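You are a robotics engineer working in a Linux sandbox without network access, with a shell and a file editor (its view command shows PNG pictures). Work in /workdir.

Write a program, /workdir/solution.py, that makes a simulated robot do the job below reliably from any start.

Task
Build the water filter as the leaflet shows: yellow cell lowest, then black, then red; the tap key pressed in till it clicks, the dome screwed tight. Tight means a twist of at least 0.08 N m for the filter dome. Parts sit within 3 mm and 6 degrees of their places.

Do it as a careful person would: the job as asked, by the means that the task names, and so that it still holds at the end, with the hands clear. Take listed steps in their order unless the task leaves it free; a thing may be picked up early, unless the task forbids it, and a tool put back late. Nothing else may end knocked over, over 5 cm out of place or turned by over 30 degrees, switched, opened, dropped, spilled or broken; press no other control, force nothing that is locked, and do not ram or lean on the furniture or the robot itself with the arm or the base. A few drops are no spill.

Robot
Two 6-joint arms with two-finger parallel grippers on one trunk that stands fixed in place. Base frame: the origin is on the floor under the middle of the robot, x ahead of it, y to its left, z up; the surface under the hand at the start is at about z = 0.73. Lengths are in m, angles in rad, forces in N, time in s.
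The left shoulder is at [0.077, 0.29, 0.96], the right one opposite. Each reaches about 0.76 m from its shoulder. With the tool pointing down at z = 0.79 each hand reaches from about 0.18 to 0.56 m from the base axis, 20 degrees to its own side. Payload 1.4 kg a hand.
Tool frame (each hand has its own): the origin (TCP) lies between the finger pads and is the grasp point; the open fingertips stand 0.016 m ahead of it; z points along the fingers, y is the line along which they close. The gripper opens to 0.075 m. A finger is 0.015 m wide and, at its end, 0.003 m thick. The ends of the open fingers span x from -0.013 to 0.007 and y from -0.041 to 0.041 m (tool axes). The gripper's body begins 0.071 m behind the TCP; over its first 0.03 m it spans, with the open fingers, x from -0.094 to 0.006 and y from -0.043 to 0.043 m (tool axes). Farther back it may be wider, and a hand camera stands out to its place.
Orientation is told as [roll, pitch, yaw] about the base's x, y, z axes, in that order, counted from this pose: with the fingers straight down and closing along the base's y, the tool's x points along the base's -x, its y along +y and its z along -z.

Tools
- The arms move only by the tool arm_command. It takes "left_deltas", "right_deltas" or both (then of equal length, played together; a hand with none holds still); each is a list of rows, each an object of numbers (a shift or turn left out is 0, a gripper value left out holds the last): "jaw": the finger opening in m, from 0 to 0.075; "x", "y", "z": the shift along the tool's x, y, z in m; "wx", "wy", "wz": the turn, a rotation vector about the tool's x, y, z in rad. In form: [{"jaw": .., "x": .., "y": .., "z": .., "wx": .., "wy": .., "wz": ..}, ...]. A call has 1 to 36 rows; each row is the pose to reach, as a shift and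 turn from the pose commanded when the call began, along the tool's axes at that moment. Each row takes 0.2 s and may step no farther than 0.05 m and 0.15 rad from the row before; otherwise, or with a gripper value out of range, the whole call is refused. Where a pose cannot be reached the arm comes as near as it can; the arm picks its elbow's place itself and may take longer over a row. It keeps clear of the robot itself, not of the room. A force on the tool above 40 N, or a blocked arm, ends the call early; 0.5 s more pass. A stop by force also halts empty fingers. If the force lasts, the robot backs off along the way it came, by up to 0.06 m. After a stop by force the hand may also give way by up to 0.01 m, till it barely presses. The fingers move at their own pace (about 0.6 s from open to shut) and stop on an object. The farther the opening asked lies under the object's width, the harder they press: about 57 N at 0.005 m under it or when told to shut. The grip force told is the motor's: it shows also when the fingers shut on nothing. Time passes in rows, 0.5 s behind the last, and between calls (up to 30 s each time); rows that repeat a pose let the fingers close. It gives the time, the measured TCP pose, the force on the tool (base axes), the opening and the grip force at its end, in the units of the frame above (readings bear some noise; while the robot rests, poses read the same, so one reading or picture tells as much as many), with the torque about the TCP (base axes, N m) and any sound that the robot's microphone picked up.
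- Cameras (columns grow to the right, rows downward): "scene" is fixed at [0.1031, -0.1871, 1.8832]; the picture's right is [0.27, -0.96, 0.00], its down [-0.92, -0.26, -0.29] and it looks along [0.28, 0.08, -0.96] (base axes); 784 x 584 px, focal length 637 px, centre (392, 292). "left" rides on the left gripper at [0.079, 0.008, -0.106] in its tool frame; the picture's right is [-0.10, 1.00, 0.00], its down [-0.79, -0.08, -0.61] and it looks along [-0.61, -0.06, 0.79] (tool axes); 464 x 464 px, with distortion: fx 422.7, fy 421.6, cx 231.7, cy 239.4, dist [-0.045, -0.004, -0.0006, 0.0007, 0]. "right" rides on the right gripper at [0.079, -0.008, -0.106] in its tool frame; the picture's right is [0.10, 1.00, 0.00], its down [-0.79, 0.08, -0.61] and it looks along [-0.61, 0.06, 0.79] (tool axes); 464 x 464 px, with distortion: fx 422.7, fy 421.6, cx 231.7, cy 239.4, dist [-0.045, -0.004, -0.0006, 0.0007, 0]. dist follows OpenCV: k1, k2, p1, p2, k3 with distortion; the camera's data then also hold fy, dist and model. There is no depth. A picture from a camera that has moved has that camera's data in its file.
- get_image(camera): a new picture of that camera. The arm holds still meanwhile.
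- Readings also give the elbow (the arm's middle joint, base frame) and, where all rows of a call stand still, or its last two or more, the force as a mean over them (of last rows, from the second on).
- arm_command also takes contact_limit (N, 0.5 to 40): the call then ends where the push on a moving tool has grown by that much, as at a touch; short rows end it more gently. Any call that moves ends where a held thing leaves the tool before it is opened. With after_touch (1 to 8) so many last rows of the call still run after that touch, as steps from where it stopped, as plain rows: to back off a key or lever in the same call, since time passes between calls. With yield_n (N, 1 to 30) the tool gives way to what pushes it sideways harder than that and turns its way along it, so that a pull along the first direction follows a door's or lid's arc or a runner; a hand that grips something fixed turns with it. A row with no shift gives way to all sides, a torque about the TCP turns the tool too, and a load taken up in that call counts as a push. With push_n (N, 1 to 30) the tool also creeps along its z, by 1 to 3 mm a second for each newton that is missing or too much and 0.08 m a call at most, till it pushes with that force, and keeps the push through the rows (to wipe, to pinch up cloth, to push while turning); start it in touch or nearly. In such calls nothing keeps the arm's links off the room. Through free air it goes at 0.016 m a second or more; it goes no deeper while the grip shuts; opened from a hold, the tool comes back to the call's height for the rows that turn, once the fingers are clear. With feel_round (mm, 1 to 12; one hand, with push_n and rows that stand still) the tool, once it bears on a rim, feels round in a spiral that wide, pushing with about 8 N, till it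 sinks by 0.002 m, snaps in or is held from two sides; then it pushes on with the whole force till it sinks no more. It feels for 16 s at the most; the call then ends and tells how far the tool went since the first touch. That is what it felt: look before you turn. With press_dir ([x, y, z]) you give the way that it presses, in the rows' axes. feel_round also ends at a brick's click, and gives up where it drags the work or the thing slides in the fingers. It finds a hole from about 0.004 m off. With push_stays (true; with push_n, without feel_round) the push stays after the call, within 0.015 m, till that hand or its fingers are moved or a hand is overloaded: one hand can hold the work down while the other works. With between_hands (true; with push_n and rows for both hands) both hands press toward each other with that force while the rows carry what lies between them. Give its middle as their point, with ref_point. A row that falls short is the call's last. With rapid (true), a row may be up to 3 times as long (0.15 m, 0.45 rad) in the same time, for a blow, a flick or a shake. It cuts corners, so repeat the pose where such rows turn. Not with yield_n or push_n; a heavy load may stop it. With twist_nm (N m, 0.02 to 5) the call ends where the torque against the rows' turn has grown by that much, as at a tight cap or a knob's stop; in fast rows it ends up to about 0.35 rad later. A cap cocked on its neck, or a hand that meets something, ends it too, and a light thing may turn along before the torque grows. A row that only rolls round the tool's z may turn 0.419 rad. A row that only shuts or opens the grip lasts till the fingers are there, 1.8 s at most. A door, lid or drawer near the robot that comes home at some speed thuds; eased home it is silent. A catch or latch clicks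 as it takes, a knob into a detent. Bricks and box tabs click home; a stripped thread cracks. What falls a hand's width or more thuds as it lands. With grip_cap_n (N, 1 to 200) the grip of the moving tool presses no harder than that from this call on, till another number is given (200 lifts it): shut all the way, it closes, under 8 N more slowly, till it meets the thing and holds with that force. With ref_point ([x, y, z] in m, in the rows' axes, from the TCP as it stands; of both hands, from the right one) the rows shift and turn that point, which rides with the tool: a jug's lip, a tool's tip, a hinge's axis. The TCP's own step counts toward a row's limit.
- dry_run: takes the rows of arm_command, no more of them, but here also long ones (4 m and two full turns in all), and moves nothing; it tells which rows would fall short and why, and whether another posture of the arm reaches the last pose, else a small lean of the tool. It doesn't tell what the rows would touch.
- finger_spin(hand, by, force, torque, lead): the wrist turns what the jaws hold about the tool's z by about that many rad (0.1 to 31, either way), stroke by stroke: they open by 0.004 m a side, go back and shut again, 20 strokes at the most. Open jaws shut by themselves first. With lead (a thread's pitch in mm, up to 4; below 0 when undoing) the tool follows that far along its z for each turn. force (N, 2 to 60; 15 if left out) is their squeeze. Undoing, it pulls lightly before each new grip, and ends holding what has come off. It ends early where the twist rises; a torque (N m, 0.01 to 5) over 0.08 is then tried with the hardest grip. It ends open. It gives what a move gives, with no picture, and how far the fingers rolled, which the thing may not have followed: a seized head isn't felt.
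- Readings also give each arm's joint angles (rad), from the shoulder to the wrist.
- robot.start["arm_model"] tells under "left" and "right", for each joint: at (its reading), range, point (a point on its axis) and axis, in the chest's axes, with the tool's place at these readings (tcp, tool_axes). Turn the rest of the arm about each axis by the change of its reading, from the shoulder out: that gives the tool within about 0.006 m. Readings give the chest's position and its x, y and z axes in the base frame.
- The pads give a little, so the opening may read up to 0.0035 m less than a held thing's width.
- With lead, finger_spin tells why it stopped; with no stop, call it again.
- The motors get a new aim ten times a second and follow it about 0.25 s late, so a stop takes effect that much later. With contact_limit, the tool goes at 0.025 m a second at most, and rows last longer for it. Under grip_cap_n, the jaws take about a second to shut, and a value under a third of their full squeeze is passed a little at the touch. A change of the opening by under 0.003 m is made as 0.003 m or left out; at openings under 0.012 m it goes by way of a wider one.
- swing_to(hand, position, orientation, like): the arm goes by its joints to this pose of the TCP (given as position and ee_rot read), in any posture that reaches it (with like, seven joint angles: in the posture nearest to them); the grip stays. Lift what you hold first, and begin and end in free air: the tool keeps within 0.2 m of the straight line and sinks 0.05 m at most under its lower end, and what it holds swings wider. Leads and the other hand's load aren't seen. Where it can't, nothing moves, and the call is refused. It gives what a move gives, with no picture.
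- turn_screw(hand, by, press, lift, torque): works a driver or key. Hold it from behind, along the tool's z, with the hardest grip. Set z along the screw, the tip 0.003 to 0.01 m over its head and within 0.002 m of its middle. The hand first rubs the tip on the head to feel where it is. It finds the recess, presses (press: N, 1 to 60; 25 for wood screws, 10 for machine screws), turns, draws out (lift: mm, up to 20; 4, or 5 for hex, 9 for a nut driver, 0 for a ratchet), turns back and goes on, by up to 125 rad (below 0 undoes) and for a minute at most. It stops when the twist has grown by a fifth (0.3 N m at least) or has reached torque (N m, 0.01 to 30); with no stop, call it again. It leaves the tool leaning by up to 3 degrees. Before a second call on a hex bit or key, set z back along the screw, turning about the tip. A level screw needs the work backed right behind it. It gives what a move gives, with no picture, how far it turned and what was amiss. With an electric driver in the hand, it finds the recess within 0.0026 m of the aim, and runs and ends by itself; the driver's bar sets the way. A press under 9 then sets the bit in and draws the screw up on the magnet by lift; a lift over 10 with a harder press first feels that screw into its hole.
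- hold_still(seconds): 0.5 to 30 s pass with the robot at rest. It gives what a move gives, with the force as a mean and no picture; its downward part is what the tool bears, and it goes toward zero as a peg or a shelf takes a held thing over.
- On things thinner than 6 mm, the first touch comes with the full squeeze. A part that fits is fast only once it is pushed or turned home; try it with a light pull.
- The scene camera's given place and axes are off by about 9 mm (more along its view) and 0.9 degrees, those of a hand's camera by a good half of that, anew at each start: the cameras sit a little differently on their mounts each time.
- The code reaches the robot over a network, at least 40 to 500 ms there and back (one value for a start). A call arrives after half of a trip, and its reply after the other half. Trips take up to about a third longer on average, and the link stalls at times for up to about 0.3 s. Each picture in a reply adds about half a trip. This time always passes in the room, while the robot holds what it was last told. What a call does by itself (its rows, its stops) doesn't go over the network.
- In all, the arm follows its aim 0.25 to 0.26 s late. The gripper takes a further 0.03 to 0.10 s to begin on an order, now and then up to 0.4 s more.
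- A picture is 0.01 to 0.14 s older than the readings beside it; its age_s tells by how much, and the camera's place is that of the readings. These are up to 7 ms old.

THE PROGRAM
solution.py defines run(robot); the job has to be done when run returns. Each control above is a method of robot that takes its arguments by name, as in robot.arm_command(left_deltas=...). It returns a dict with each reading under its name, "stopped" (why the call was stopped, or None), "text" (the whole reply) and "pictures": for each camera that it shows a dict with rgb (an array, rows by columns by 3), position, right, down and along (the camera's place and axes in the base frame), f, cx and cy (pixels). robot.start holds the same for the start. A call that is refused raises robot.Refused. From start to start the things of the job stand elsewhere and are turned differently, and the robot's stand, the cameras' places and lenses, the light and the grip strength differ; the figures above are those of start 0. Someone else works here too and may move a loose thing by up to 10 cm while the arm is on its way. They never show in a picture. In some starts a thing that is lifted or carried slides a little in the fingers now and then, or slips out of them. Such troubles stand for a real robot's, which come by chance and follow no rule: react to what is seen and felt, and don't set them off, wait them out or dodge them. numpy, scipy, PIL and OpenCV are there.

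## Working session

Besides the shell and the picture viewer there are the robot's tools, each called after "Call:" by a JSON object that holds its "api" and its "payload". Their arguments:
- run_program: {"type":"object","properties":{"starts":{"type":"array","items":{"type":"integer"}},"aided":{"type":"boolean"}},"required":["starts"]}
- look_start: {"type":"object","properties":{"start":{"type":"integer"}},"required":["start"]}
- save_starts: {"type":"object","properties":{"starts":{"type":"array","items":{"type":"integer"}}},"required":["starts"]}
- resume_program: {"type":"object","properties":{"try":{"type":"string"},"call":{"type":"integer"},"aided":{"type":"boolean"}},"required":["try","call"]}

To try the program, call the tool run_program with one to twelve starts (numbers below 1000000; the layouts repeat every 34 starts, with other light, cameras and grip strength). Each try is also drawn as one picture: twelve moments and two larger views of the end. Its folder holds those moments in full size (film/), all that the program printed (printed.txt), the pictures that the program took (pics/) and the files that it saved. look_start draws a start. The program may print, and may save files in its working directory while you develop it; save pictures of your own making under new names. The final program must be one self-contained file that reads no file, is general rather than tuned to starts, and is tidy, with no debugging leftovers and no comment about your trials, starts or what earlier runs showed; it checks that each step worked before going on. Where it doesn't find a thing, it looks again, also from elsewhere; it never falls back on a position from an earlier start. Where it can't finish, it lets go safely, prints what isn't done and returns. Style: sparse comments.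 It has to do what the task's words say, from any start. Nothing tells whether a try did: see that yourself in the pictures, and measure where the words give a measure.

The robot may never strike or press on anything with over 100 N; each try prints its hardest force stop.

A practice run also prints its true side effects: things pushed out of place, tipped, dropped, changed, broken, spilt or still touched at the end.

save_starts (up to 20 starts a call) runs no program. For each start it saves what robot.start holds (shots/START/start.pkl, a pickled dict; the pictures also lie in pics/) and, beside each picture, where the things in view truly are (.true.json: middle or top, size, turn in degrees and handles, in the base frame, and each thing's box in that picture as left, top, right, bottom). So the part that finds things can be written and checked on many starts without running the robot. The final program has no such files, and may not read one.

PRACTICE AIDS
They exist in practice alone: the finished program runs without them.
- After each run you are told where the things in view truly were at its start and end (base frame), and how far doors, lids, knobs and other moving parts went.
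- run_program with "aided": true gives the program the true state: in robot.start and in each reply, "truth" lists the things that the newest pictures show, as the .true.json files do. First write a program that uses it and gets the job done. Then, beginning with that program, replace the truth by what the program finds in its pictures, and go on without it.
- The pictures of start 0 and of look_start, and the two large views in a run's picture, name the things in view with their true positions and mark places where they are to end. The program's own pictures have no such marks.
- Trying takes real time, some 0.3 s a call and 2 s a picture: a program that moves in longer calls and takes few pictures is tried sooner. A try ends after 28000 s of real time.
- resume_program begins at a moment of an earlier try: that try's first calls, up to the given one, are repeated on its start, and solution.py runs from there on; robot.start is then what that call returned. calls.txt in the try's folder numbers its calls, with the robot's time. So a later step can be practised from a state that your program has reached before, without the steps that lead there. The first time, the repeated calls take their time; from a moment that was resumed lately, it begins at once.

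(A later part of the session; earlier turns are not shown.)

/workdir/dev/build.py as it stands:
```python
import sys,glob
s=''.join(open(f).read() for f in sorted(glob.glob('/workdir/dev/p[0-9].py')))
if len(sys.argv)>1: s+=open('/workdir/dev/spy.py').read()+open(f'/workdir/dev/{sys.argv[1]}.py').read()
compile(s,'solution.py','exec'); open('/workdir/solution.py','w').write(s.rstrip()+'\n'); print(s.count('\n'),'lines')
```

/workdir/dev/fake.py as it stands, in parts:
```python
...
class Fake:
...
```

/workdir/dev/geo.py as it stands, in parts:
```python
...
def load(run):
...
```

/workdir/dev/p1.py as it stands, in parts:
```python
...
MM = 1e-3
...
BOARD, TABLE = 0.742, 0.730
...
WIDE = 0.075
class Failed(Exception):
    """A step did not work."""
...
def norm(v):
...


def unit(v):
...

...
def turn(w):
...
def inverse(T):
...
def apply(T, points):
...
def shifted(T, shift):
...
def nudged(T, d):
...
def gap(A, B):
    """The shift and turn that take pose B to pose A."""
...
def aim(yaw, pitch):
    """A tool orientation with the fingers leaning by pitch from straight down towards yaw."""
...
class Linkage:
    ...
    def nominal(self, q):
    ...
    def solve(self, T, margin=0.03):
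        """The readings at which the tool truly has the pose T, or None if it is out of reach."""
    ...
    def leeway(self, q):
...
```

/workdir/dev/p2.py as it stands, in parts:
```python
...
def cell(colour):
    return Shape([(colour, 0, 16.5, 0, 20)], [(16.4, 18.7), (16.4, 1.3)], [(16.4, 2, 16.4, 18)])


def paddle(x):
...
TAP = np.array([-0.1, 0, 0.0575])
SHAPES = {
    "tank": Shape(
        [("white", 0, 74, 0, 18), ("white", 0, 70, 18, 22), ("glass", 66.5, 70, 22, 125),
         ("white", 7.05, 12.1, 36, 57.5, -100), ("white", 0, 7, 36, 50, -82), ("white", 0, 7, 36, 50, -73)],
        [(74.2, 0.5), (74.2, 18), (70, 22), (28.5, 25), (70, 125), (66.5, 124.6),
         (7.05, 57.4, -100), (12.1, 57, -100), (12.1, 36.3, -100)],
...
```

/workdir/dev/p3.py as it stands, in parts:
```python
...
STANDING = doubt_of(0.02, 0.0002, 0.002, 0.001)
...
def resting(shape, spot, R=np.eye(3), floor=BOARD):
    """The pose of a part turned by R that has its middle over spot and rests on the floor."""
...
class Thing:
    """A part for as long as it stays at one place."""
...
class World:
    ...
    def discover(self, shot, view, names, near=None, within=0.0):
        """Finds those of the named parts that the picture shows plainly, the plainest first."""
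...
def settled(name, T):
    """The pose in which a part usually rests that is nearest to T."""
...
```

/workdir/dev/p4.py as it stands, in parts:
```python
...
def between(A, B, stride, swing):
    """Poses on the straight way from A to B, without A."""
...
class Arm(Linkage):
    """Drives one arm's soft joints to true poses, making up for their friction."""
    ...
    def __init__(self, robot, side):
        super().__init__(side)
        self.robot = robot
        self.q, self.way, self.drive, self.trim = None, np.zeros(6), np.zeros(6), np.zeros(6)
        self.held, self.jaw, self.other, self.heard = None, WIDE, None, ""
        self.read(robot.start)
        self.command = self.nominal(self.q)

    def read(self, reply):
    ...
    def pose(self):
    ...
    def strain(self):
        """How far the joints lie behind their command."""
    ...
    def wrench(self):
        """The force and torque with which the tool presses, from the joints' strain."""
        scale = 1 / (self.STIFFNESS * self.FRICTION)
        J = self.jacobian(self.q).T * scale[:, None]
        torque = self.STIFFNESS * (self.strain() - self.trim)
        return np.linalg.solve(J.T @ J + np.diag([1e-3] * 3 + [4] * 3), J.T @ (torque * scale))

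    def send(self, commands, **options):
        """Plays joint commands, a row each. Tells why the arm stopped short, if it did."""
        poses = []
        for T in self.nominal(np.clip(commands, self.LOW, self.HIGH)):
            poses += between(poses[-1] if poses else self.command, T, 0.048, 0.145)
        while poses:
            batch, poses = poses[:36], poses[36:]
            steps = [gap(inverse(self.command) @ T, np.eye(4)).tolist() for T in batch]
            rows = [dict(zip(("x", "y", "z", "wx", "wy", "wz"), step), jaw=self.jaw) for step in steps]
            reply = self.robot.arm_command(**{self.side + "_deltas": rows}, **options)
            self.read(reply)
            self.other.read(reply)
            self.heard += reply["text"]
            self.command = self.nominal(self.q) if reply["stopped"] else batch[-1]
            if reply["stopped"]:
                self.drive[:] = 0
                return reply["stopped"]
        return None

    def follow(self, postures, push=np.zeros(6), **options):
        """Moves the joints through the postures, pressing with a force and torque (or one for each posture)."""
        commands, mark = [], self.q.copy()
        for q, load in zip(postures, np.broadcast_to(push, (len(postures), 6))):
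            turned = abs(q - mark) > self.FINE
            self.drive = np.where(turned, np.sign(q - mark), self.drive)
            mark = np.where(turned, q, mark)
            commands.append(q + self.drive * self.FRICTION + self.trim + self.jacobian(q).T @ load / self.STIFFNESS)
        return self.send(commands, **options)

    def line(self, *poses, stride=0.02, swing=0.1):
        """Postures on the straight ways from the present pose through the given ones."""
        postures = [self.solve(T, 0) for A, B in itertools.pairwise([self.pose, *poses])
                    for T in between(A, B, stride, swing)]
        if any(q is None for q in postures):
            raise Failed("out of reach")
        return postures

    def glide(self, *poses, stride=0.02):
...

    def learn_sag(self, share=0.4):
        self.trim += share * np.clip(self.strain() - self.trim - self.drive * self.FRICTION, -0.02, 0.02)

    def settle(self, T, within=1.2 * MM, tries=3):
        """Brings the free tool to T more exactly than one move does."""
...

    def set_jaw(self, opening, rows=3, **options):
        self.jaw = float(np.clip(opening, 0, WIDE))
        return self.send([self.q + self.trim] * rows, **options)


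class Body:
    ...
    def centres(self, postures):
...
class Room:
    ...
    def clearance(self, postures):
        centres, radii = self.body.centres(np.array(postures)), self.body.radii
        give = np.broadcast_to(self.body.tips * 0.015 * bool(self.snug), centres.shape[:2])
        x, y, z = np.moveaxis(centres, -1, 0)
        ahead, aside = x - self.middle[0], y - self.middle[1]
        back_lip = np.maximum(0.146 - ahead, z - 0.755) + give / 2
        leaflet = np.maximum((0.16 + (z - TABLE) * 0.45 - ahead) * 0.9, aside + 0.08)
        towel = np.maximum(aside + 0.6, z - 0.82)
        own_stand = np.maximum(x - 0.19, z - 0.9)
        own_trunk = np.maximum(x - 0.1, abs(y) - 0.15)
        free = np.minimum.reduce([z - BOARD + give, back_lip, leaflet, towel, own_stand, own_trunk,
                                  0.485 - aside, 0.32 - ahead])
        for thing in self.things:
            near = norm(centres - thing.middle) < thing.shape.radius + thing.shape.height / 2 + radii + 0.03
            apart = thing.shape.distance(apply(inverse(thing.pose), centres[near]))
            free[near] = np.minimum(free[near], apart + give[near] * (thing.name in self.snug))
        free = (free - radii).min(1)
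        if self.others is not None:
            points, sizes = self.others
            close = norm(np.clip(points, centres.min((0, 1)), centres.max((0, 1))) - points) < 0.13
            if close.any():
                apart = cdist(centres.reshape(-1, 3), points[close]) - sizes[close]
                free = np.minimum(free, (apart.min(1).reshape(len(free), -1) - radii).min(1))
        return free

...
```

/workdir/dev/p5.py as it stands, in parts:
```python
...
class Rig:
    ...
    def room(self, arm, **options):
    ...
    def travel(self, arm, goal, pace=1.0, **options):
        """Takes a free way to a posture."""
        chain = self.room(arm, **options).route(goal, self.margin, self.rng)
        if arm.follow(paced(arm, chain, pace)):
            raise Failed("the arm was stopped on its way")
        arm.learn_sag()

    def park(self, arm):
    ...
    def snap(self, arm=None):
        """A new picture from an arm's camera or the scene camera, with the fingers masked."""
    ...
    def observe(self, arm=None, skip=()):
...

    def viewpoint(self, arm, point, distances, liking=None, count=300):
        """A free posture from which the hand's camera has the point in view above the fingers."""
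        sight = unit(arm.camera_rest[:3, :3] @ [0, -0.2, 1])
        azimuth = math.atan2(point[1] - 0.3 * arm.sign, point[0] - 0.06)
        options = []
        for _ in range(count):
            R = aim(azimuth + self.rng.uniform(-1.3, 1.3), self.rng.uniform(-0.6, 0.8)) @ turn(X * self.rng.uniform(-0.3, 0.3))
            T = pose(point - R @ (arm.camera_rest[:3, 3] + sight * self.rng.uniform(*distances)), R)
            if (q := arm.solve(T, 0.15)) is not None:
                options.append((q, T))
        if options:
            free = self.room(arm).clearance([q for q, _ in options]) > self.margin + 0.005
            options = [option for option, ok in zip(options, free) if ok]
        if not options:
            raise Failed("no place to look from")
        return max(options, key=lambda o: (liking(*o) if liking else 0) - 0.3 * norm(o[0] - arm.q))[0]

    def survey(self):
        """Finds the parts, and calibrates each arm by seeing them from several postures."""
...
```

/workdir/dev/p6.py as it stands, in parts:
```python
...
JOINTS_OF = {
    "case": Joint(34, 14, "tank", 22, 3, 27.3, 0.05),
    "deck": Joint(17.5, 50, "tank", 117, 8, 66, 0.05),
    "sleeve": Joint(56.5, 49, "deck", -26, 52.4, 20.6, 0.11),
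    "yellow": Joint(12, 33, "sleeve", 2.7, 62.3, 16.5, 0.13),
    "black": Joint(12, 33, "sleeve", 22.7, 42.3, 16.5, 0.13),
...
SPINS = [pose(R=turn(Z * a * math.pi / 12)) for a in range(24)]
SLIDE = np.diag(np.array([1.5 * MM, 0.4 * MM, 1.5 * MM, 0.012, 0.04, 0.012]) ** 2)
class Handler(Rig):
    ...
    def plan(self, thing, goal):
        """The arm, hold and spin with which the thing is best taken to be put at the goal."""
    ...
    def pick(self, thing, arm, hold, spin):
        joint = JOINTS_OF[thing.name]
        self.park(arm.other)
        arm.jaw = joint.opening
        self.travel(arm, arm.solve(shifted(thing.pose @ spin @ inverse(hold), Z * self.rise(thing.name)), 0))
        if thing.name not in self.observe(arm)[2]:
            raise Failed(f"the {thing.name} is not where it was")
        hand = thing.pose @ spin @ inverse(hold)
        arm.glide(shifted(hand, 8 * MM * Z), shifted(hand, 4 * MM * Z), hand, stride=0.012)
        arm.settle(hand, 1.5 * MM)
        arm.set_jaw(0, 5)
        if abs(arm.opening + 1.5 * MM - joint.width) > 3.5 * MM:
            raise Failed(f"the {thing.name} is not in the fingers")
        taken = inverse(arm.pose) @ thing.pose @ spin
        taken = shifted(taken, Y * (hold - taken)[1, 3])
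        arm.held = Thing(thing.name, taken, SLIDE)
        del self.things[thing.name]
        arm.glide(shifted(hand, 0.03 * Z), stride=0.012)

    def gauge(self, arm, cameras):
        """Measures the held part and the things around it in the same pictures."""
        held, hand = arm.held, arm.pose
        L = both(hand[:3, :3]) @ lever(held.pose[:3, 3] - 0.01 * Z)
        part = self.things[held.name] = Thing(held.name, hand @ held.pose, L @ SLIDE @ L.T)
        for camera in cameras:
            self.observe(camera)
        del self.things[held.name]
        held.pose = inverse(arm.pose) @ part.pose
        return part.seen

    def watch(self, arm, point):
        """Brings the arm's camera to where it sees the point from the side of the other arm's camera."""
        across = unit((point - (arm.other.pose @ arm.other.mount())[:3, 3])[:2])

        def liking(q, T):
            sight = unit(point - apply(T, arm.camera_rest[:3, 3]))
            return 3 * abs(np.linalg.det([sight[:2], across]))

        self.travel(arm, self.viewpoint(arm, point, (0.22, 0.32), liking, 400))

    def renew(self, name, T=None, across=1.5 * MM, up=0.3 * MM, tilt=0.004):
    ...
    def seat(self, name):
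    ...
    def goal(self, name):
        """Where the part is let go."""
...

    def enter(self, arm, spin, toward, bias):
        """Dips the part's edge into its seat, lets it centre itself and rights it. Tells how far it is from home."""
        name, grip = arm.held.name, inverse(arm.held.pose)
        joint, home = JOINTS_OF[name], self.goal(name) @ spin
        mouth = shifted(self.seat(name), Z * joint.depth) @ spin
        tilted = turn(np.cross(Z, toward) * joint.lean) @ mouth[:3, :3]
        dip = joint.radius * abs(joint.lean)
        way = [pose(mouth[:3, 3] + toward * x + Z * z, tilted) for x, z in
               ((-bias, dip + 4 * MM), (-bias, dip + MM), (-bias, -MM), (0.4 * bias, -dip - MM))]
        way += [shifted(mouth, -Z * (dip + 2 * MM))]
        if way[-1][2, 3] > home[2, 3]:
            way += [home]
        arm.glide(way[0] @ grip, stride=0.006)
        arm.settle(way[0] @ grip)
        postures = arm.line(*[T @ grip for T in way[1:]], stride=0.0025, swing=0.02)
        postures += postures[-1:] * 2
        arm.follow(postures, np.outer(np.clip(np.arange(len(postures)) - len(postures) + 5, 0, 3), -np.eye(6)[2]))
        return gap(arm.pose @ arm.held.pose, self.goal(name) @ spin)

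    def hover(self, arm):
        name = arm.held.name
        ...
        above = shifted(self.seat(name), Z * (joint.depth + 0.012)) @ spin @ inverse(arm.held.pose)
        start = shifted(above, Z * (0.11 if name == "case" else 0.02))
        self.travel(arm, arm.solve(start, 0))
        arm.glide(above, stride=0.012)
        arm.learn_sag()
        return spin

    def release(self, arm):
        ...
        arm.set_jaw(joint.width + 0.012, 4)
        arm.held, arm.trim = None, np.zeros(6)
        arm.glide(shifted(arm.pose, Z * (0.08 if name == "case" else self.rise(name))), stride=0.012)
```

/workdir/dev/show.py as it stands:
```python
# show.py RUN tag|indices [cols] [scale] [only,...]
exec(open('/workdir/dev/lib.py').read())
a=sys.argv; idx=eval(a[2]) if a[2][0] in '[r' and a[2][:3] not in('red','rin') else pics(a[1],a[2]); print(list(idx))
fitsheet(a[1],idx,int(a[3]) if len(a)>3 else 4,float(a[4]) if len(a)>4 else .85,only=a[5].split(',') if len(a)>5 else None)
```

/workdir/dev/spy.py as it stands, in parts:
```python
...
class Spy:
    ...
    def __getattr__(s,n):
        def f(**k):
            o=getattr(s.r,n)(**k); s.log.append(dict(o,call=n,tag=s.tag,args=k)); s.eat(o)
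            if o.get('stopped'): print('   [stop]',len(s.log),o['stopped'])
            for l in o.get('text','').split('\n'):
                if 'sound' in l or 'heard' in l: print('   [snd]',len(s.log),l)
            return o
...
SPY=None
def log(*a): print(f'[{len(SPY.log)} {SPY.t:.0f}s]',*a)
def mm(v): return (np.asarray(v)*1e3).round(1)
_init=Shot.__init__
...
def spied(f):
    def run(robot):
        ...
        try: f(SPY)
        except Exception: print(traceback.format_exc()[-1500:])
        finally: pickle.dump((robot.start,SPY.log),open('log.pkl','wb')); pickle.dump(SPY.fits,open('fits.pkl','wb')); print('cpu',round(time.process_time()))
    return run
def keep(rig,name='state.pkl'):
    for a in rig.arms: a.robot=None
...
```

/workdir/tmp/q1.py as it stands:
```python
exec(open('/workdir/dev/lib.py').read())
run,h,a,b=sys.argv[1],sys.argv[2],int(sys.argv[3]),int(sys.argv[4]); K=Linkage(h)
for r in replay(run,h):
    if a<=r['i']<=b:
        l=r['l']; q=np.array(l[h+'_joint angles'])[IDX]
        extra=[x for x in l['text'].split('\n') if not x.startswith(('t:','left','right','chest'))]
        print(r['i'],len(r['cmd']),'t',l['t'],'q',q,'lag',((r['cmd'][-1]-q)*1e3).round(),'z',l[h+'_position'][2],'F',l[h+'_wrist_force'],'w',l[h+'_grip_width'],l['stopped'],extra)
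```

View /workdir/tmp/s.png

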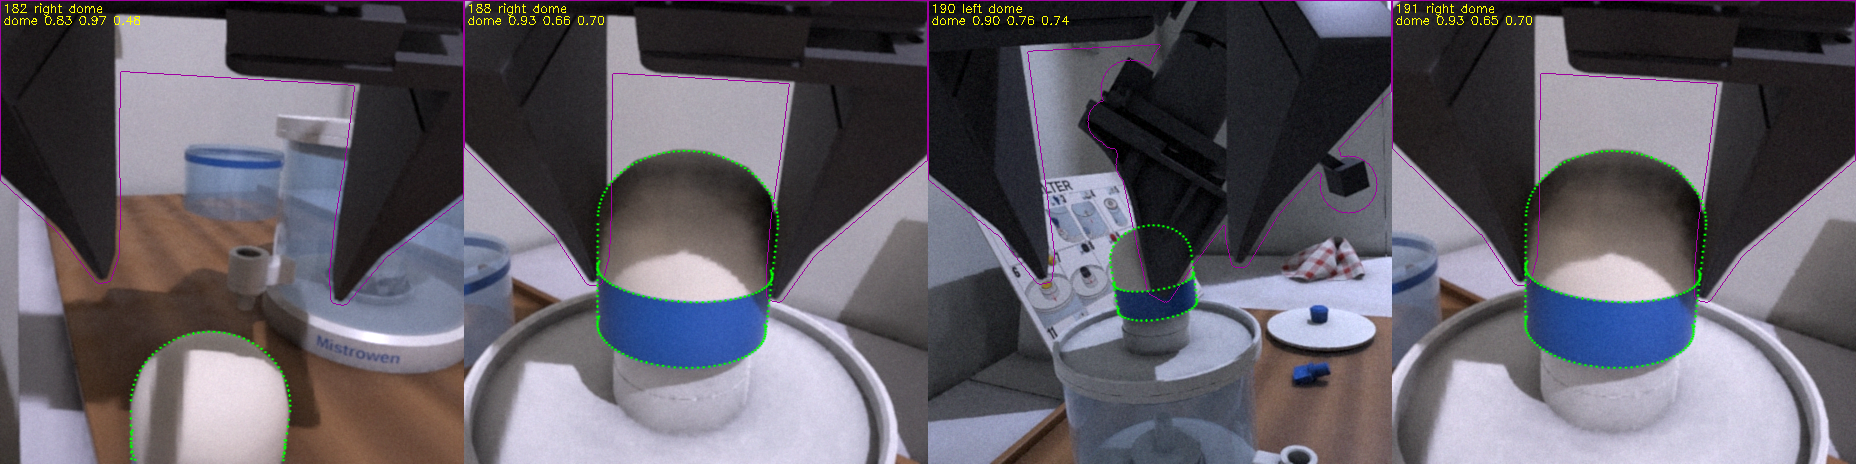

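```bash
cd /workdir
python - <<'E'
s=open('dev/p4.py').read()
s=s.replace('''self.q, self.way, self.drive, self.trim = None, np.zeros(6), np.zeros(6), np.zeros(6)''','''self.q, self.way, self.drive, self.offset = None, np.zeros(6), np.zeros(6), np.zeros(3)''')
s=s.replace("torque = self.STIFFNESS * (self.strain() - self.trim)","torque = self.STIFFNESS * self.strain()")
s=s.replace('''            self.command = self.nominal(self.q) if reply["stopped"] else batch[-1]
            if reply["stopped"]:
                self.drive[:] = 0
                return reply["stopped"]
''','''            stopped = reply["stopped"] or "out of reach" in reply["text"]
            self.command = self.nominal(self.q) if stopped else batch[-1]
            if stopped:
                self.drive[:] = 0
                return stopped
''')
s=s.replace("self.drive * self.FRICTION + self.trim + self","self.drive * self.FRICTION + self")
s=s.replace('''        postures = [self.solve(T, 0) for A, B in itertools.pairwise([self.pose, *poses])
                    for T in between(A, B, stride, swing)]
''','''        corners = [self.pose] + [shifted(T, self.offset) for T in poses]
        postures = [self.solve(T, 0) for A, B in itertools.pairwise(corners) for T in between(A, B, stride, swing)]
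''')
a=s.index("    def learn_sag"); b=s.index("    def set_jaw")
s=s[:a]+'''    def settle(self, T, back=Z, within=1.2 * MM, tries=3):
        """Brings the free tool to T, with fresh run-ups from the direction back where one move isn't exact enough."""
        self.glide(shifted(T, 0.008 * back), T, stride=0.008)
        for _ in range(tries):
            miss = gap(T, self.pose)[:3]
            if norm(miss) < within:
                break
            self.offset = np.clip(self.offset + 0.6 * miss, -0.006, 0.006)
            self.glide(*[shifted(T, 0.012 * back)] * 2, T, stride=0.0065)

'''+s[b:]
s=s.replace("[self.q + self.trim] * rows","[self.q] * rows")
s=s.replace("(apart.min(1).reshape(len(free), -1) - radii).min(1))","(apart.min(1).reshape(len(free), -1) - radii).min(1) - 0.012)")
open('dev/p4.py','w').write(s)
s=open('dev/p5.py').read()
s=s.replace("        arm.learn_sag()\n","        arm.offset = np.zeros(3)\n")
open('dev/p5.py','w').write(s)
s=open('dev/p2.py').read()
s=s.replace('''[(16.4, 18.7), (16.4, 1.3)], [(16.4, 2, 16.4, 18)])''','''[(16.3, 19.7), (16.3, 0.3)], [(16.4, 2, 16.4, 18)])''')
open('dev/p2.py','w').write(s)
s=open('dev/p6.py').read()
s=s.replace('''        arm.glide(shifted(hand, 8 * MM * Z), shifted(hand, 4 * MM * Z), hand, stride=0.012)
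        arm.settle(hand, 1.5 * MM)
''','''        arm.settle(hand, within=1.8 * MM)
''')
s=s.replace('''        self.travel(arm, self.viewpoint(arm, point, (0.22, 0.32), liking, 400))''','''        arm.jaw = WIDE
        self.travel(arm, self.viewpoint(arm, point, (0.26, 0.36), liking, 400, 0.04))''')
a=s.index("    def enter("); b=s.index("    def hover(")
s=s[:a]+'''    def enter(self, arm, mouth, depth, radius, lean, toward, bias=2 * MM):
        """Dips the held part's edge into the mouth of its seat, lets it centre itself, rights it and lowers it."""
        grip, dip = inverse(arm.held.pose), radius * abs(lean)
        tilted = pose(mouth[:3, 3], turn(np.cross(Z, toward) * lean) @ mouth[:3, :3])
        arm.settle(shifted(tilted, Z * (dip + 2.5 * MM) - toward * bias) @ grip)
        sunk = min(dip + MM, depth)
        stages = [(shifted(tilted, -toward * bias), 3, 0, 0),
                  (shifted(tilted, -toward * bias - Z * MM), 2, 0.2, 1.5),
                  (shifted(tilted, -Z * sunk / 2), 3, 1, 2),
                  (shifted(mouth, -Z * sunk), math.ceil(abs(lean) / 0.025) + 1, 1, 2.5),
                  (shifted(mouth, -Z * depth), 3 + math.ceil(depth / 0.006), 0, 2.5),
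                  (shifted(mouth, -Z * depth), 2, 0, 4)]
        postures, pushes, A, force = [], [], arm.pose @ arm.held.pose, np.zeros(6)
        for B, rows, sideways, down in stages:
            B, last, force = shifted(B, arm.offset), force, np.r_[toward * sideways - Z * down, 0, 0, 0]
            for share in np.arange(1, rows + 1) / rows:
                postures.append(arm.solve(nudged(A, gap(B, A) * share) @ grip, 0))
                pushes.append(last + (force - last) * share)
            A = B
        if any(q is None for q in postures):
            raise Failed("out of reach")
        arm.follow(postures, pushes)
        return gap(arm.pose @ arm.held.pose, shifted(mouth, -Z * depth))

'''+s[b:]
s=s.replace('''        start = shifted(above, Z * (0.11 if name == "case" else 0.02))
        self.travel(arm, arm.solve(start, 0))
        arm.glide(above, stride=0.012)
        arm.learn_sag()
''','''        start = shifted(above, Z * (0.11 if name == "case" else 0.015))
        self.travel(arm, arm.solve(start, 0))
        self.gauge(arm, [arm])
        arm.glide(shifted(self.seat(name), Z * (joint.depth + 0.012)) @ spin @ inverse(arm.held.pose), stride=0.012)
''')
s=s.replace("arm.held, arm.trim = None, np.zeros(6)","arm.held = None")
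s+='''

# ---------------------------------------------------------------- the tap key

def stem_hold(flip, lean, roll):
    """The key in fingers that close across its stem; they come from its side -x."""
    R = turn(Z * roll) @ turn(-Y * lean) @ np.array([[0, 0, 1], [0, -flip, 0], [flip, 0, 0]])
    tips = Z * (7 if flip > 0 else 4.5) * MM + R[:, 2] * 5.5 * MM
    return inverse(pose(tips - R[:, 2] * 16 * MM, R))


def paddle_hold(flip, pitch):
    R = aim(flip * math.pi / 2, pitch)
    return inverse(pose(Z * 25 * MM - R @ [-MM, 0, 16 * MM], R))


class KeyHandler(Handler):
    def key_options(self, thing):
        options = []
        for arm, flip, lean, roll in itertools.product(self.arms, (1, -1), (0, 0.2, 0.4, 0.6), (0, -0.2, 0.2, -0.4, 0.4)):
            hold = stem_hold(flip, lean + 0.4 * (flip < 0), roll)
            for S in SPINS[::12]:
                hand = thing.pose @ S @ inverse(hold)
                if hand[2, 2] < -0.5:
                    rate = self.rate(arm, [hand], 0.04, opening=0.028, ignore=["key"], snug=["key"])[0]
                    options.append((rate - 0.8 * abs(roll) - 0.3 * lean - 0.2 * (flip < 0), arm, hold, S))
        return sorted((o for o in options if o[0] > -np.inf), key=lambda o: -o[0])

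    def meeting(self, giver, hold, count=1500):
        """Postures in which one hand offers the key and the other takes its paddle."""
        taker, options = giver.other, []
        offering = self.room(giver, opening=0.013, held=None, alone=True)
        taking = self.room(taker, opening=0.03, held=None, alone=True)
        for _ in range(count):
            R = aim(self.rng.uniform(-1.7, 0.3) * giver.sign, self.rng.uniform(0.3, 1.5)) @ turn(Z * self.rng.uniform(-2, 2))
            hand = pose(self.rng.uniform([0.3, -0.12, 0.94], [0.44, 0.12, 1.06]), R)
            if (offer := giver.solve(hand, 0.2)) is None:
                continue
            for flip in (1, -1):
                grip = paddle_hold(flip, 0)
                T = hand @ hold @ inverse(grip)
                if (take := taker.solve(T, 0.2)) is None or (wait := taker.solve(shifted(T, -0.05 * T[:3, 2]), 0.15)) is None:
                    continue
                a, b = offering.body, taking.body
                apart = cdist(a.centres(offer[None])[0], b.centres(take[None])[0]) - a.radii[:, None] - b.radii
                apart[np.ix_(a.tips, b.tips)] = 1
                free = min(offering.clearance([offer])[0], taking.clearance([take, wait]).min(), 0.04)
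                ease = min(giver.leeway(offer), taker.leeway(take), 0.5)
                options.append((min(apart.min(), 0.035) * 40 + free * 20 + ease, hand, grip, apart.min()))
                if len(options) > 60:
                    return max(options, key=lambda o: o[0])
        return max(options, key=lambda o: o[0], default=None)
'''
open('dev/p6.py','w').write(s)
s=open('dev/p5.py').read()
s=s.replace("liking=None, count=300):","liking=None, count=300, margin=0.02):").replace("> self.margin + 0.005","> max(self.margin + 0.005, margin)")
open('dev/p5.py','w').write(s)
s=open('dev/spy.py').read()
a=s.index('def keep(')
s=s[:a]+'''FOLLOW=[]
_fo=Arm.follow
def _follow(self,postures,push=np.zeros(6),**k):
    q0=self.q.copy(); r=_fo(self,postures,push,**k)
    FOLLOW.append(dict(side=self.side,q0=q0,P=np.array(postures),q=self.q.copy(),drive=self.drive.copy(),push=np.array(push),held=self.held and self.held.name,stop=r,strain=self.strain(),i=len(SPY.log)-1)); return r
Arm.follow=_follow
'''
s=s.replace("pickle.dump(SPY.fits,open('fits.pkl','wb'));","pickle.dump(SPY.fits,open('fits.pkl','wb')); pickle.dump(FOLLOW,open('follow.pkl','wb'));")
s=s.replace("def log(*a): print(f'[{len(SPY.log)} {SPY.t:.0f}s]',*a)","def log(*a):\n    with open('dev.txt','a') as f: print(f'[{len(SPY.log)} {SPY.t:.0f}s]',*a,file=f)")
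s=s.replace("print('   [stop]',len(s.log),o['stopped'])","log('   [stop]',o['stopped'])").replace("if 'sound' in l or 'heard' in l: print('   [snd]',len(s.log),l)","if 'sound' in l or 'heard' in l or 'out of reach' in l: log('   [txt]',l)")
s=s.replace("print(traceback.format_exc()[-1500:])","log(traceback.format_exc()[-900:])")
open('dev/spy.py','w').write(s)
E
cat > tmp/k3.py <<'E'
exec(open('/workdir/dev/lib.py').read())
exec(open('/workdir/dev/fake.py').read().split("if __name__")[0].split('\n',2)[2])
TR=pickle.load(open('tmp/truth.pkl','rb')); print(type(TR)); k=list(TR)[0] if isinstance(TR,dict) else 0; print(k,TR[k] if not isinstance(TR[k],dict) else list(TR[k].items())[:11])
for f in (1,-1): print(inverse(stem_hold(f,.4,0)))
E
python tmp/k3.py
```

```text
<class 'dict'>
0 [('mineral stone case', {'name': 'mineral stone case', 'centre': [0.52, 0.14, 0.765], 'size': [0.054, 0.054, 0.047], 'yaw': -90.0, 'tilt': 0, 'foot_top_z': [0.742, 0.789]}), ('filter deck', {'name': 'filter deck', 'centre': [0.385, 0.175, 0.755], 'size': [0.15, 0.15, 0.027], 'yaw': -90.0, 'tilt': 0, 'foot_top_z': [0.742, 0.769]}), ('cartridge sleeve', {'name': 'cartridge sleeve', 'centre': [0.303, -0.02, 0.774], 'size': [0.049, 0.049, 0.065], 'yaw': 49.0, 'tilt': 0, 'foot_top_z': [0.742, 0.807]}), ('sand cell', {'name': 'sand cell', 'centre': [0.319, -0.194, 0.752], 'size': [0.033, 0.033, 0.02], 'yaw': -147.0, 'tilt': 0, 'foot_top_z': [0.742, 0.762]}), ('charcoal cell', {'name': 'charcoal cell', 'centre': [0.585, -0.145, 0.752], 'size': [0.033, 0.033, 0.02], 'yaw': 146.0, 'tilt': 0, 'foot_top_z': [0.742, 0.762]}), ('resin cell', {'name': 'resin cell', 'centre': [0.581, -0.255, 0.752], 'size': [0.033, 0.033, 0.02], 'yaw': -18.0, 'tilt': 0, 'foot_top_z': [0.742, 0.762]}), ('tank ring', {'name': 'tank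 ring', 'centre': [0.385, 0.363, 0.784], 'size': [0.14, 0.14, 0.085], 'yaw': -84.0, 'tilt': 0, 'foot_top_z': [0.742, 0.827]}), ('tank lid', {'name': 'tank lid', 'centre': [0.452, -0.419, 0.761], 'size': [0.146, 0.146, 0.039], 'yaw': -134.0, 'tilt': 0, 'foot_top_z': [0.742, 0.781], 'box': [163, 184, 309, 302]}), ('tap key', {'name': 'tap key', 'centre': [0.365, -0.25, 0.752], 'size': [0.03, 0.021, 0.04], 'yaw': -9.0, 'tilt': 108, 'foot_top_z': [0.736, 0.768], 'box': [402, 162, 452, 198]}), ('filter dome', {'name': 'filter dome', 'centre': [0.489, -0.141, 0.771], 'size': [0.058, 0.058, 0.059], 'yaw': 179.0, 'tilt': 0, 'foot_top_z': [0.742, 0.801], 'box': [448, 263, 477, 326]}), ('filter tank', {'name': 'filter tank', 'centre': [0.461, 0.0, 0.804], 'size': [0.148, 0.186, 0.125], 'yaw': -90.0, 'tilt': 0, 'foot_top_z': [0.742, 0.867]})]
[[-0.3894  0.      0.9211 -0.0097]
 [ 0.     -1.      0.      0.    ]
 [ 0.9211  0.      0.3894  0.0029]
 [ 0.      0.      0.      1.    ]]
[[ 0.3894  0.      0.9211 -0.0097]
 [ 0.      1.      0.      0.    ]
 [-0.9211  0.      0.3894  0.0004]
 [ 0.      0.      0.      1.    ]]
```

```bash
cd /workdir && python - <<'E'
s=open('dev/p6.py').read()
s=s.replace("(7 if flip > 0 else 4.5)","(6 if flip > 0 else 3.5)").replace("L @ SLIDE @ L.T","L @ held.spread @ L.T")
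open('dev/p6.py','w').write(s)
E
cat > dev/x4.py <<'E'
def rel(a,b): return mm(gap(a,b))
def refind(rig,name):
    rig.things.pop(name,None)
    for a in rig.arms: rig.park(a)
    rig.world.discover(*rig.snap(),[name])
def dokey(rig,robot):
    robot.tag='key'
    for k in range(3):
        th=rig.things['key']; sc,A,hold,S=rig.key_options(th)[0]; B=A.other; A.jaw=.028
        H=lambda:th.pose@S@inverse(hold)
        rig.travel(A,A.solve(shifted(H(),-.04*H()[:3,2]),0))
        if 'key' in rig.observe(A)[2]: break
        log('key moved'); refind(rig,'key')
    A.settle(H()); A.set_jaw(0,5); taken=inverse(A.pose)@th.pose@S; log('key',A.side,'rate %.2f w %.1f'%(sc,A.opening*1e3),rel(taken,hold))
    A.held=Thing('key',shifted(taken,Y*(hold-taken)[1,3]),SLIDE+np.diag([0,0,0,.01,0,0])); del rig.things['key']; A.glide(shifted(A.pose,.04*Z))
    h=A.held.pose; n=rig.gauge(A,[A]); log(' gauge',n,rel(A.held.pose,h))
    sc,hand,grip,ap=rig.meeting(A,A.held.pose); log(' meeting %.2f %.3f'%(sc,ap))
    rig.travel(A,A.solve(hand,0)); B.jaw=.03
    T=lambda d=0:A.pose@A.held.pose@inverse(grip)@pose([0,0,-d])
    rig.travel(B,B.solve(T(.05),0)); h=A.held.pose; n=rig.gauge(A,[A,B]); log(' gauge',n,rel(A.held.pose,h))
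    B.glide(T(.022)); h=A.held.pose; n=rig.gauge(A,[B,A]); log(' gauge',n,rel(A.held.pose,h))
    B.settle(T(),-T()[:3,2]); log(' at',rel(B.pose,T())); key=A.pose@A.held.pose; taken=inverse(B.pose)@key
    B.set_jaw(0,5); log(' w %.1f %.1f'%(B.opening*1e3,A.opening*1e3),rel(A.pose@A.held.pose,key)); rig.snap(A); rig.snap(B)
    taken=inverse(B.pose)@A.pose@A.held.pose
    A.set_jaw(.034,4); A.held=None; A.glide(A.pose@pose([0,0,-.05])); A.set_jaw(WIDE)
    B.held=Thing('key',shifted(taken,Y*(grip-taken)[1,3]),SLIDE+np.diag([0,0,0,.001,0,.001])); n=rig.gauge(B,[A,B]); log(' gauge',n,rel(B.held.pose,grip))
    rig.park(A); robot.tag='tap'
    mouth=lambda S:pose(apply(rig.things['tank'].pose,TAP),settled('tank',rig.things['tank'].pose)[:3,:3])@S
    r=rig.rate(B,[shifted(mouth(S),-.016*Z)@inverse(B.held.pose) for S in SPINS[::12]],.04,opening=.014,snug=['tank']); S=SPINS[::12][r.argmax()]; log(' rates',r)
    up=lambda z:shifted(mouth(S),Z*z)@inverse(B.held.pose)
    rig.travel(B,B.solve(up(.03),0)); rig.renew('tank'); B.glide(up(.008)); f=lambda:gap(B.pose@B.held.pose,mouth(S)); e0=f(); n=rig.gauge(B,[B]); e1=f()
    try: rig.watch(A,mouth(S)[:3,3]); n2=rig.gauge(B,[A,B])
    except Failed as e: n2=str(e)
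    log(' own',n,mm(e1-e0),'both',n2,mm(f()-e0))
    for k in range(3):
        e=rig.enter(B,mouth(S),.008,.0066,.25,unit(B.pose[:3,0]*[1,1,0])*(-1)**k,.0015); log(' enter',mm(e),B.wrench().round(1)[:3])
        if e[2]<.004: break
        B.glide(up(.008)); rig.gauge(B,[A,B])
    for F in (4,6,8,10,12,15,18,22):
        p=B.pose@B.held.pose; m=mouth(S); B.heard=''
        q=B.solve(pose([m[0,3],m[1,3],p[2,3]],m[:3,:3])@inverse(B.held.pose),0); B.follow([q]*3,[0,0,-F,0,0,0]); rig.snap(A)
        e=f(); log(' push',F,mm(e),B.wrench().round(1)[:3],robot.log[-2][B.side+'_wrist_force'],robot.truth['tank']['tilt'],robot.truth['tank']['centre'])
        if 'click' in B.heard or robot.truth['tank']['tilt']>3: break
    B.follow([q]*3); B.set_jaw(.014); B.held=None; B.glide(shifted(B.pose,.05*Z)); rig.snap(A); log(robot.truth['key'],robot.truth['tank'])
    rig.renew('tank'); rig.renew('key',shifted(mouth(S),-.016*Z))
@spied
def run(robot):
    rig=KeyHandler(robot); rig.built=[]; rig.survey(); log('found',len(rig.things))
    try: dokey(rig,robot)
    except Exception: log(traceback.format_exc()[-600:]); return
    for name in ('case','deck','sleeve','yellow','black','red','dome'):
        robot.tag=name; J=JOINTS_OF[name]
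        for k in range(3):
            try:
                if name not in rig.things: refind(rig,name)
                sc,arm,hold,spin=rig.plan(rig.things[name],rig.goal(name))
                rig.pick(rig.things[name],arm,hold,spin); break
            except Failed as e: log(e); rig.things.pop(name,None)
        log(name,arm.side,'pitch %.2f w %.1f'%(math.acos(-hold[2,2]),arm.opening*1e3),'taken',rel(arm.held.pose,hold)[:3])
        for n in rig.built+['tank']: rig.renew(n)
        spin=rig.hover(arm)
        for k in range(3):
            rig.gauge(arm,[arm]); u=unit(arm.pose[:3,0]*[1,1,0]); u=turn(Z*k*2)@u
            low=apply(inverse(arm.held.pose),np.array([[5.5,0,16],[-5,0,16]])*MM)[:,2].min()
            depth=J.depth if J.depth<.015 or name=='sleeve' else low-.001
            e=rig.enter(arm,shifted(rig.seat(name),Z*J.depth)@spin,depth,J.radius,J.lean*(1.5 if name=='dome' else 1),u); log('  enter',mm(depth),mm(e)[:5],'F',arm.wrench().round(1)[:3])
            if e[2]<.002: break
            arm.glide(shifted(rig.seat(name),Z*(J.depth+.012))@spin@inverse(arm.held.pose),stride=.006)
        if name=='dome': break
        rig.release(arm); rig.renew(name,rig.seat(name),up=.002,tilt=.03); rig.built.append(name)
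        s=name in rig.observe(arm)[2]
        tr=robot.truth; log('  seen',s,rel(rig.things[name].pose,rig.seat(name))[:5],'true',mm(np.array(tr[name]['centre'])-tr['tank']['centre']))
    robot.tag='screw'; P=arm.pose@arm.held.pose; grip=inverse(arm.held.pose); yaw0=None
    at=lambda a,z:pose([P[0,3],P[1,3],z],turn(Z*a)@settled('dome',P)[:3,:3])@grip
    ok=[a for a in np.arange(-2,2,.1) if arm.solve(at(a,P[2,3]),.1) is not None]; a=0; log('range',min(ok),max(ok))
    for stroke in range(6):
        while a>min(ok)+.15:
            z=(arm.pose@arm.held.pose)[2,3]
            r=arm.follow([arm.solve(at(a-d,z),0) for d in (.04,.08,.12)],[0,0,-3,0,0,0]); a-=.12; w=arm.wrench()
            if round(a/.12)%3==0 or abs(w[5])>.15:
                rig.snap(arm); t=robot.truth
                log('a %.2f'%a,'z %.1f'%((arm.pose@arm.held.pose)[2,3]*1e3-742),'tq %.2f'%w[5],robot.log[-2][arm.side+'_ft_torque'][2],[t[n]['yaw'] for n in('dome','sleeve','deck','tank')],t['dome']['centre'][2],t['dome']['tilt'])
            if abs(w[5])>.6: return
        z=(arm.pose@arm.held.pose)[2,3]; arm.set_jaw(.072,4); arm.follow([arm.solve(at(b,z),0) for b in np.arange(a,max(ok),.1)]); a=max(ok)-.05; arm.settle(at(a,z)); arm.set_jaw(0,5)
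E
python dev/build.py x4; cat > tmp/k3.py <<'E'
exec(open('/workdir/dev/lib.py').read())
exec(open('/workdir/dev/fake.py').read().split("if __name__")[0].split('\n',2)[2])
rig=KeyHandler(Fake(0)); rig.world.middle=np.array([.48,0]); rig.things['tank']=Thing('tank',pose([.48,0,BOARD]),STANDING)
for p in ((.28,-.07),(.6,-.15),(.6,.2),(.3,-.35),(.55,-.4),(.27,.3)):
    s=''
    for yaw in np.arange(12)*math.pi/6:
        th=Thing('key',resting(SHAPES['key'],np.array(p),turn(Z*yaw)@turn(Y*1.885)),STANDING); o=rig.key_options(th); s+=' %s%.1f'%(o[0][1].side[0],o[0][0]) if o else '  -- '
    print(p,s)
for A in rig.arms:
    for f,l in ((1,0),(1,.4),(-1,.4),(-1,.8)):
        t=time.time(); m=rig.meeting(A,stem_hold(f,l,0)); print(A.side,f,l,m and (round(m[0],2),m[1][:3,3],m[1][:3,2],round(m[3],3)),round(time.time()-t,1))
E
python tmp/k3.py
```

```text
1531 lines
(0.28, -0.07)   --  l0.7 r1.1 r1.3 r1.4 r1.5 r1.1 r1.6 r1.4 r1.1 r1.4 r0.9
(0.6, -0.15)  r1.3 r1.3 r1.3 r1.3 r0.9 r1.1 r0.3 r0.7 r1.1 r1.4 r1.3 r1.1
(0.6, 0.2)  l1.4 l1.3 l1.3 l1.4 l1.1 l1.1 l0.9 l1.1 l1.0 l1.3 l1.3 l1.4
(0.3, -0.35)   --  r0.5 r1.4 r1.5 r1.6 r1.6 r1.6 r1.6 r1.6 r1.5 r1.4 r0.6
(0.55, -0.4)  r1.5 r1.4 r1.4 r1.5 r1.6 r1.7 r1.7 r1.6 r1.6 r1.5 r1.4 r1.5
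(0.27, 0.3)   --   --  l1.2 l1.5 l1.6 l1.5 l1.5 l1.5 l1.6 l1.5 l1.2  -- 
left 1 0 (np.float64(2.63), array([0.3985, 0.0771, 1.0578]), array([ 0.9477, -0.2032, -0.246 ]), np.float64(0.04)) 0.3
left 1 0.4 (np.float64(2.6), array([ 0.4197, -0.0062,  0.9917]), array([ 0.4947, -0.864 , -0.094 ]), np.float64(0.05)) 0.4
left -1 0.4 (2.7, array([0.4258, 0.043 , 0.9982]), array([ 0.0751, -0.7679, -0.6361]), np.float64(0.043)) 0.2
left -1 0.8 (2.7, array([0.418 , 0.0463, 1.0524]), array([ 0.2492, -0.9569, -0.1493]), np.float64(0.054)) 0.3
right 1 0 (2.7, array([ 0.4271, -0.078 ,  1.0077]), array([ 0.3899,  0.376 , -0.8406]), np.float64(0.04)) 0.4
right 1 0.4 (2.7, array([0.4242, 0.0411, 1.0453]), array([ 0.226 ,  0.9005, -0.3716]), np.float64(0.05)) 0.4
right -1 0.4 (2.7, array([ 0.4003, -0.0017,  0.978 ]), array([ 0.1358,  0.8877, -0.44  ]), np.float64(0.043)) 0.2
right -1 0.8 (2.7, array([ 0.3461, -0.0434,  0.9695]), array([ 0.0631,  0.9461, -0.3178]), np.float64(0.054)) 0.4
```

Call:
{"api": "run_program", "payload": {"starts": [0,7,21], "aided": true}}

```text
start 0: the program ran to its end; ended at 397 s after 246 calls; force stops 0; side effects: filter dome is still touched; picture: runs/010_start0/film.png
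truly, at the start (base frame, m): mineral stone case middle [0.52, 0.14, 0.765], turned -90.0 degrees; filter deck middle [0.385, 0.175, 0.755], turned -90.0 degrees; cartridge sleeve middle [0.303, -0.02, 0.774], turned 49.0 degrees; sand cell middle [0.319, -0.194, 0.752], turned -147.0 degrees; charcoal cell middle [0.585, -0.145, 0.752], turned 146.0 degrees; resin cell middle [0.581, -0.255, 0.752], turned -18.0 degrees; tank ring middle [0.385, 0.363, 0.784], turned -84.0 degrees; tank lid middle [0.452, -0.419, 0.761], turned -134.0 degrees; tap key middle [0.365, -0.25, 0.752], turned -9.0 degrees; filter dome middle [0.489, -0.141, 0.771], turned 179.0 degrees; filter tank middle [0.461, 0.0, 0.804], turned -90.0 degrees; teak board middle [0.46, 0.0, 0.742], turned -90.0 degrees; red checked towel middle [0.424, -0.737, 0.751], its own corners [[0.417, -0.645, 0.731], [0.355, -0.778, 0.731], [0.43, -0.826, 0.741], [0.454, -0.665, 0.731]], 25% lying open; wooden tray middle [-0.02, -0.615, 0.741], turned 0.0 degrees
truly, at the end (base frame, m): filter deck middle [0.481, -0.001, 0.872], turned -106.0 degrees; resin cell middle [0.48, -0.002, 0.888], turned 29.0 degrees; tank ring middle [0.385, 0.363, 0.784], turned -84.0 degrees; tank lid middle [0.452, -0.419, 0.761], turned -134.0 degrees; filter dome middle [0.481, -0.001, 0.913], turned 122.0 degrees; filter tank middle [0.461, 0.0, 0.804], turned -90.0 degrees; teak board middle [0.46, 0.0, 0.742], turned -90.0 degrees; filter leaflet middle [0.749, -0.329, 0.863], turned -90.0 degrees
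cpu 36

start 7: the program ran to its end; ended at 356 s after 193 calls; force stops 0; side effects: filter charcoal is still touched; picture: runs/010_start7/film.png
truly, at the start (base frame, m): mineral stone case middle [0.483, 0.204, 0.765], turned -4.0 degrees; filter deck middle [0.335, 0.225, 0.755], turned -90.0 degrees; cartridge sleeve middle [0.544, 0.342, 0.774], turned 83.0 degrees; sand cell middle [0.55, -0.324, 0.752], turned -154.0 degrees; charcoal cell middle [0.317, -0.127, 0.752], turned 60.0 degrees; resin cell middle [0.452, -0.172, 0.752], turned 21.0 degrees; tank ring middle [0.365, 0.436, 0.784], turned -172.0 degrees; tank lid middle [0.301, -0.293, 0.761], turned 150.0 degrees; tap key middle [0.288, -0.074, 0.752], turned -114.0 degrees; filter dome middle [0.253, 0.018, 0.771], turned -55.0 degrees; filter tank middle [0.411, 0.05, 0.804], turned -90.0 degrees; teak board middle [0.41, 0.05, 0.742], turned -90.0 degrees
truly, at the end (base frame, m): filter deck middle [0.428, 0.05, 0.872], turned -105.0 degrees; cartridge sleeve middle [0.428, 0.05, 0.866], turned 52.0 degrees; sand cell middle [0.428, 0.05, 0.848], turned -106.0 degrees; charcoal cell middle [0.425, 0.044, 0.93], turned 60.0 degrees; resin cell middle [0.452, -0.172, 0.752], turned 21.0 degrees; tank ring middle [0.365, 0.436, 0.784], turned -172.0 degrees; tank lid middle [0.301, -0.293, 0.761], turned 150.0 degrees; tap key middle [0.33, 0.049, 0.804], turned 87.0 degrees; filter dome middle [0.253, 0.018, 0.771], turned -55.0 degrees; filter tank middle [0.411, 0.05, 0.804], turned -90.0 degrees; teak board middle [0.41, 0.05, 0.742], turned -90.0 degrees; filter leaflet middle [0.691, -0.26, 0.863], turned -90.0 degrees
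cpu 37

start 21: the program ran to its end; ended at 186 s after 113 calls; force stops 0; side effects: none; picture: runs/010_start21/film.png
truly, at the start (base frame, m): mineral stone case middle [0.52, 0.14, 0.765], turned -90.0 degrees; filter deck middle [0.402, 0.194, 0.755], turned -90.0 degrees; cartridge sleeve middle [0.574, 0.205, 0.774], turned 87.0 degrees; sand cell middle [0.565, -0.374, 0.752], turned -67.0 degrees; charcoal cell middle [0.604, -0.141, 0.752], turned 14.0 degrees; resin cell middle [0.302, -0.017, 0.752], turned -140.0 degrees; tank ring middle [0.492, 0.371, 0.784], turned 85.0 degrees; tank lid middle [0.403, -0.345, 0.761], turned -136.0 degrees; tap key middle [0.398, -0.209, 0.752], turned 97.0 degrees; filter dome middle [0.318, -0.089, 0.771], turned 5.0 degrees; filter tank middle [0.461, 0.0, 0.804], turned -90.0 degrees; teak board middle [0.46, 0.0, 0.742], turned -90.0 degrees
truly, at the end (base frame, m): mineral stone case middle [0.48, 0.001, 0.787], turned -105.0 degrees; filter deck middle [0.399, 0.193, 0.755], turned -93.0 degrees; cartridge sleeve middle [0.574, 0.205, 0.774], turned 87.0 degrees; sand cell middle [0.565, -0.374, 0.752], turned -67.0 degrees; charcoal cell middle [0.604, -0.141, 0.752], turned 14.0 degrees; resin cell middle [0.302, -0.017, 0.752], turned -140.0 degrees; tank ring middle [0.492, 0.371, 0.784], turned 85.0 degrees; tank lid middle [0.403, -0.345, 0.761], turned -136.0 degrees; tap key middle [0.38, 0.001, 0.804], turned 92.0 degrees; filter dome middle [0.318, -0.089, 0.771], turned 5.0 degrees; filter tank middle [0.461, 0.0, 0.804], turned -90.0 degrees; teak board middle [0.46, 0.0, 0.742], turned -90.0 degrees; wooden tray middle [-0.02, -0.615, 0.741], turned 0.0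 degrees; red checked towel middle [0.424, -0.737, 0.751], its own corners [[0.417, -0.645, 0.731], [0.355, -0.778, 0.731], [0.43, -0.826, 0.741], [0.454, -0.665, 0.731]], 25% lying open
cpu 27
```

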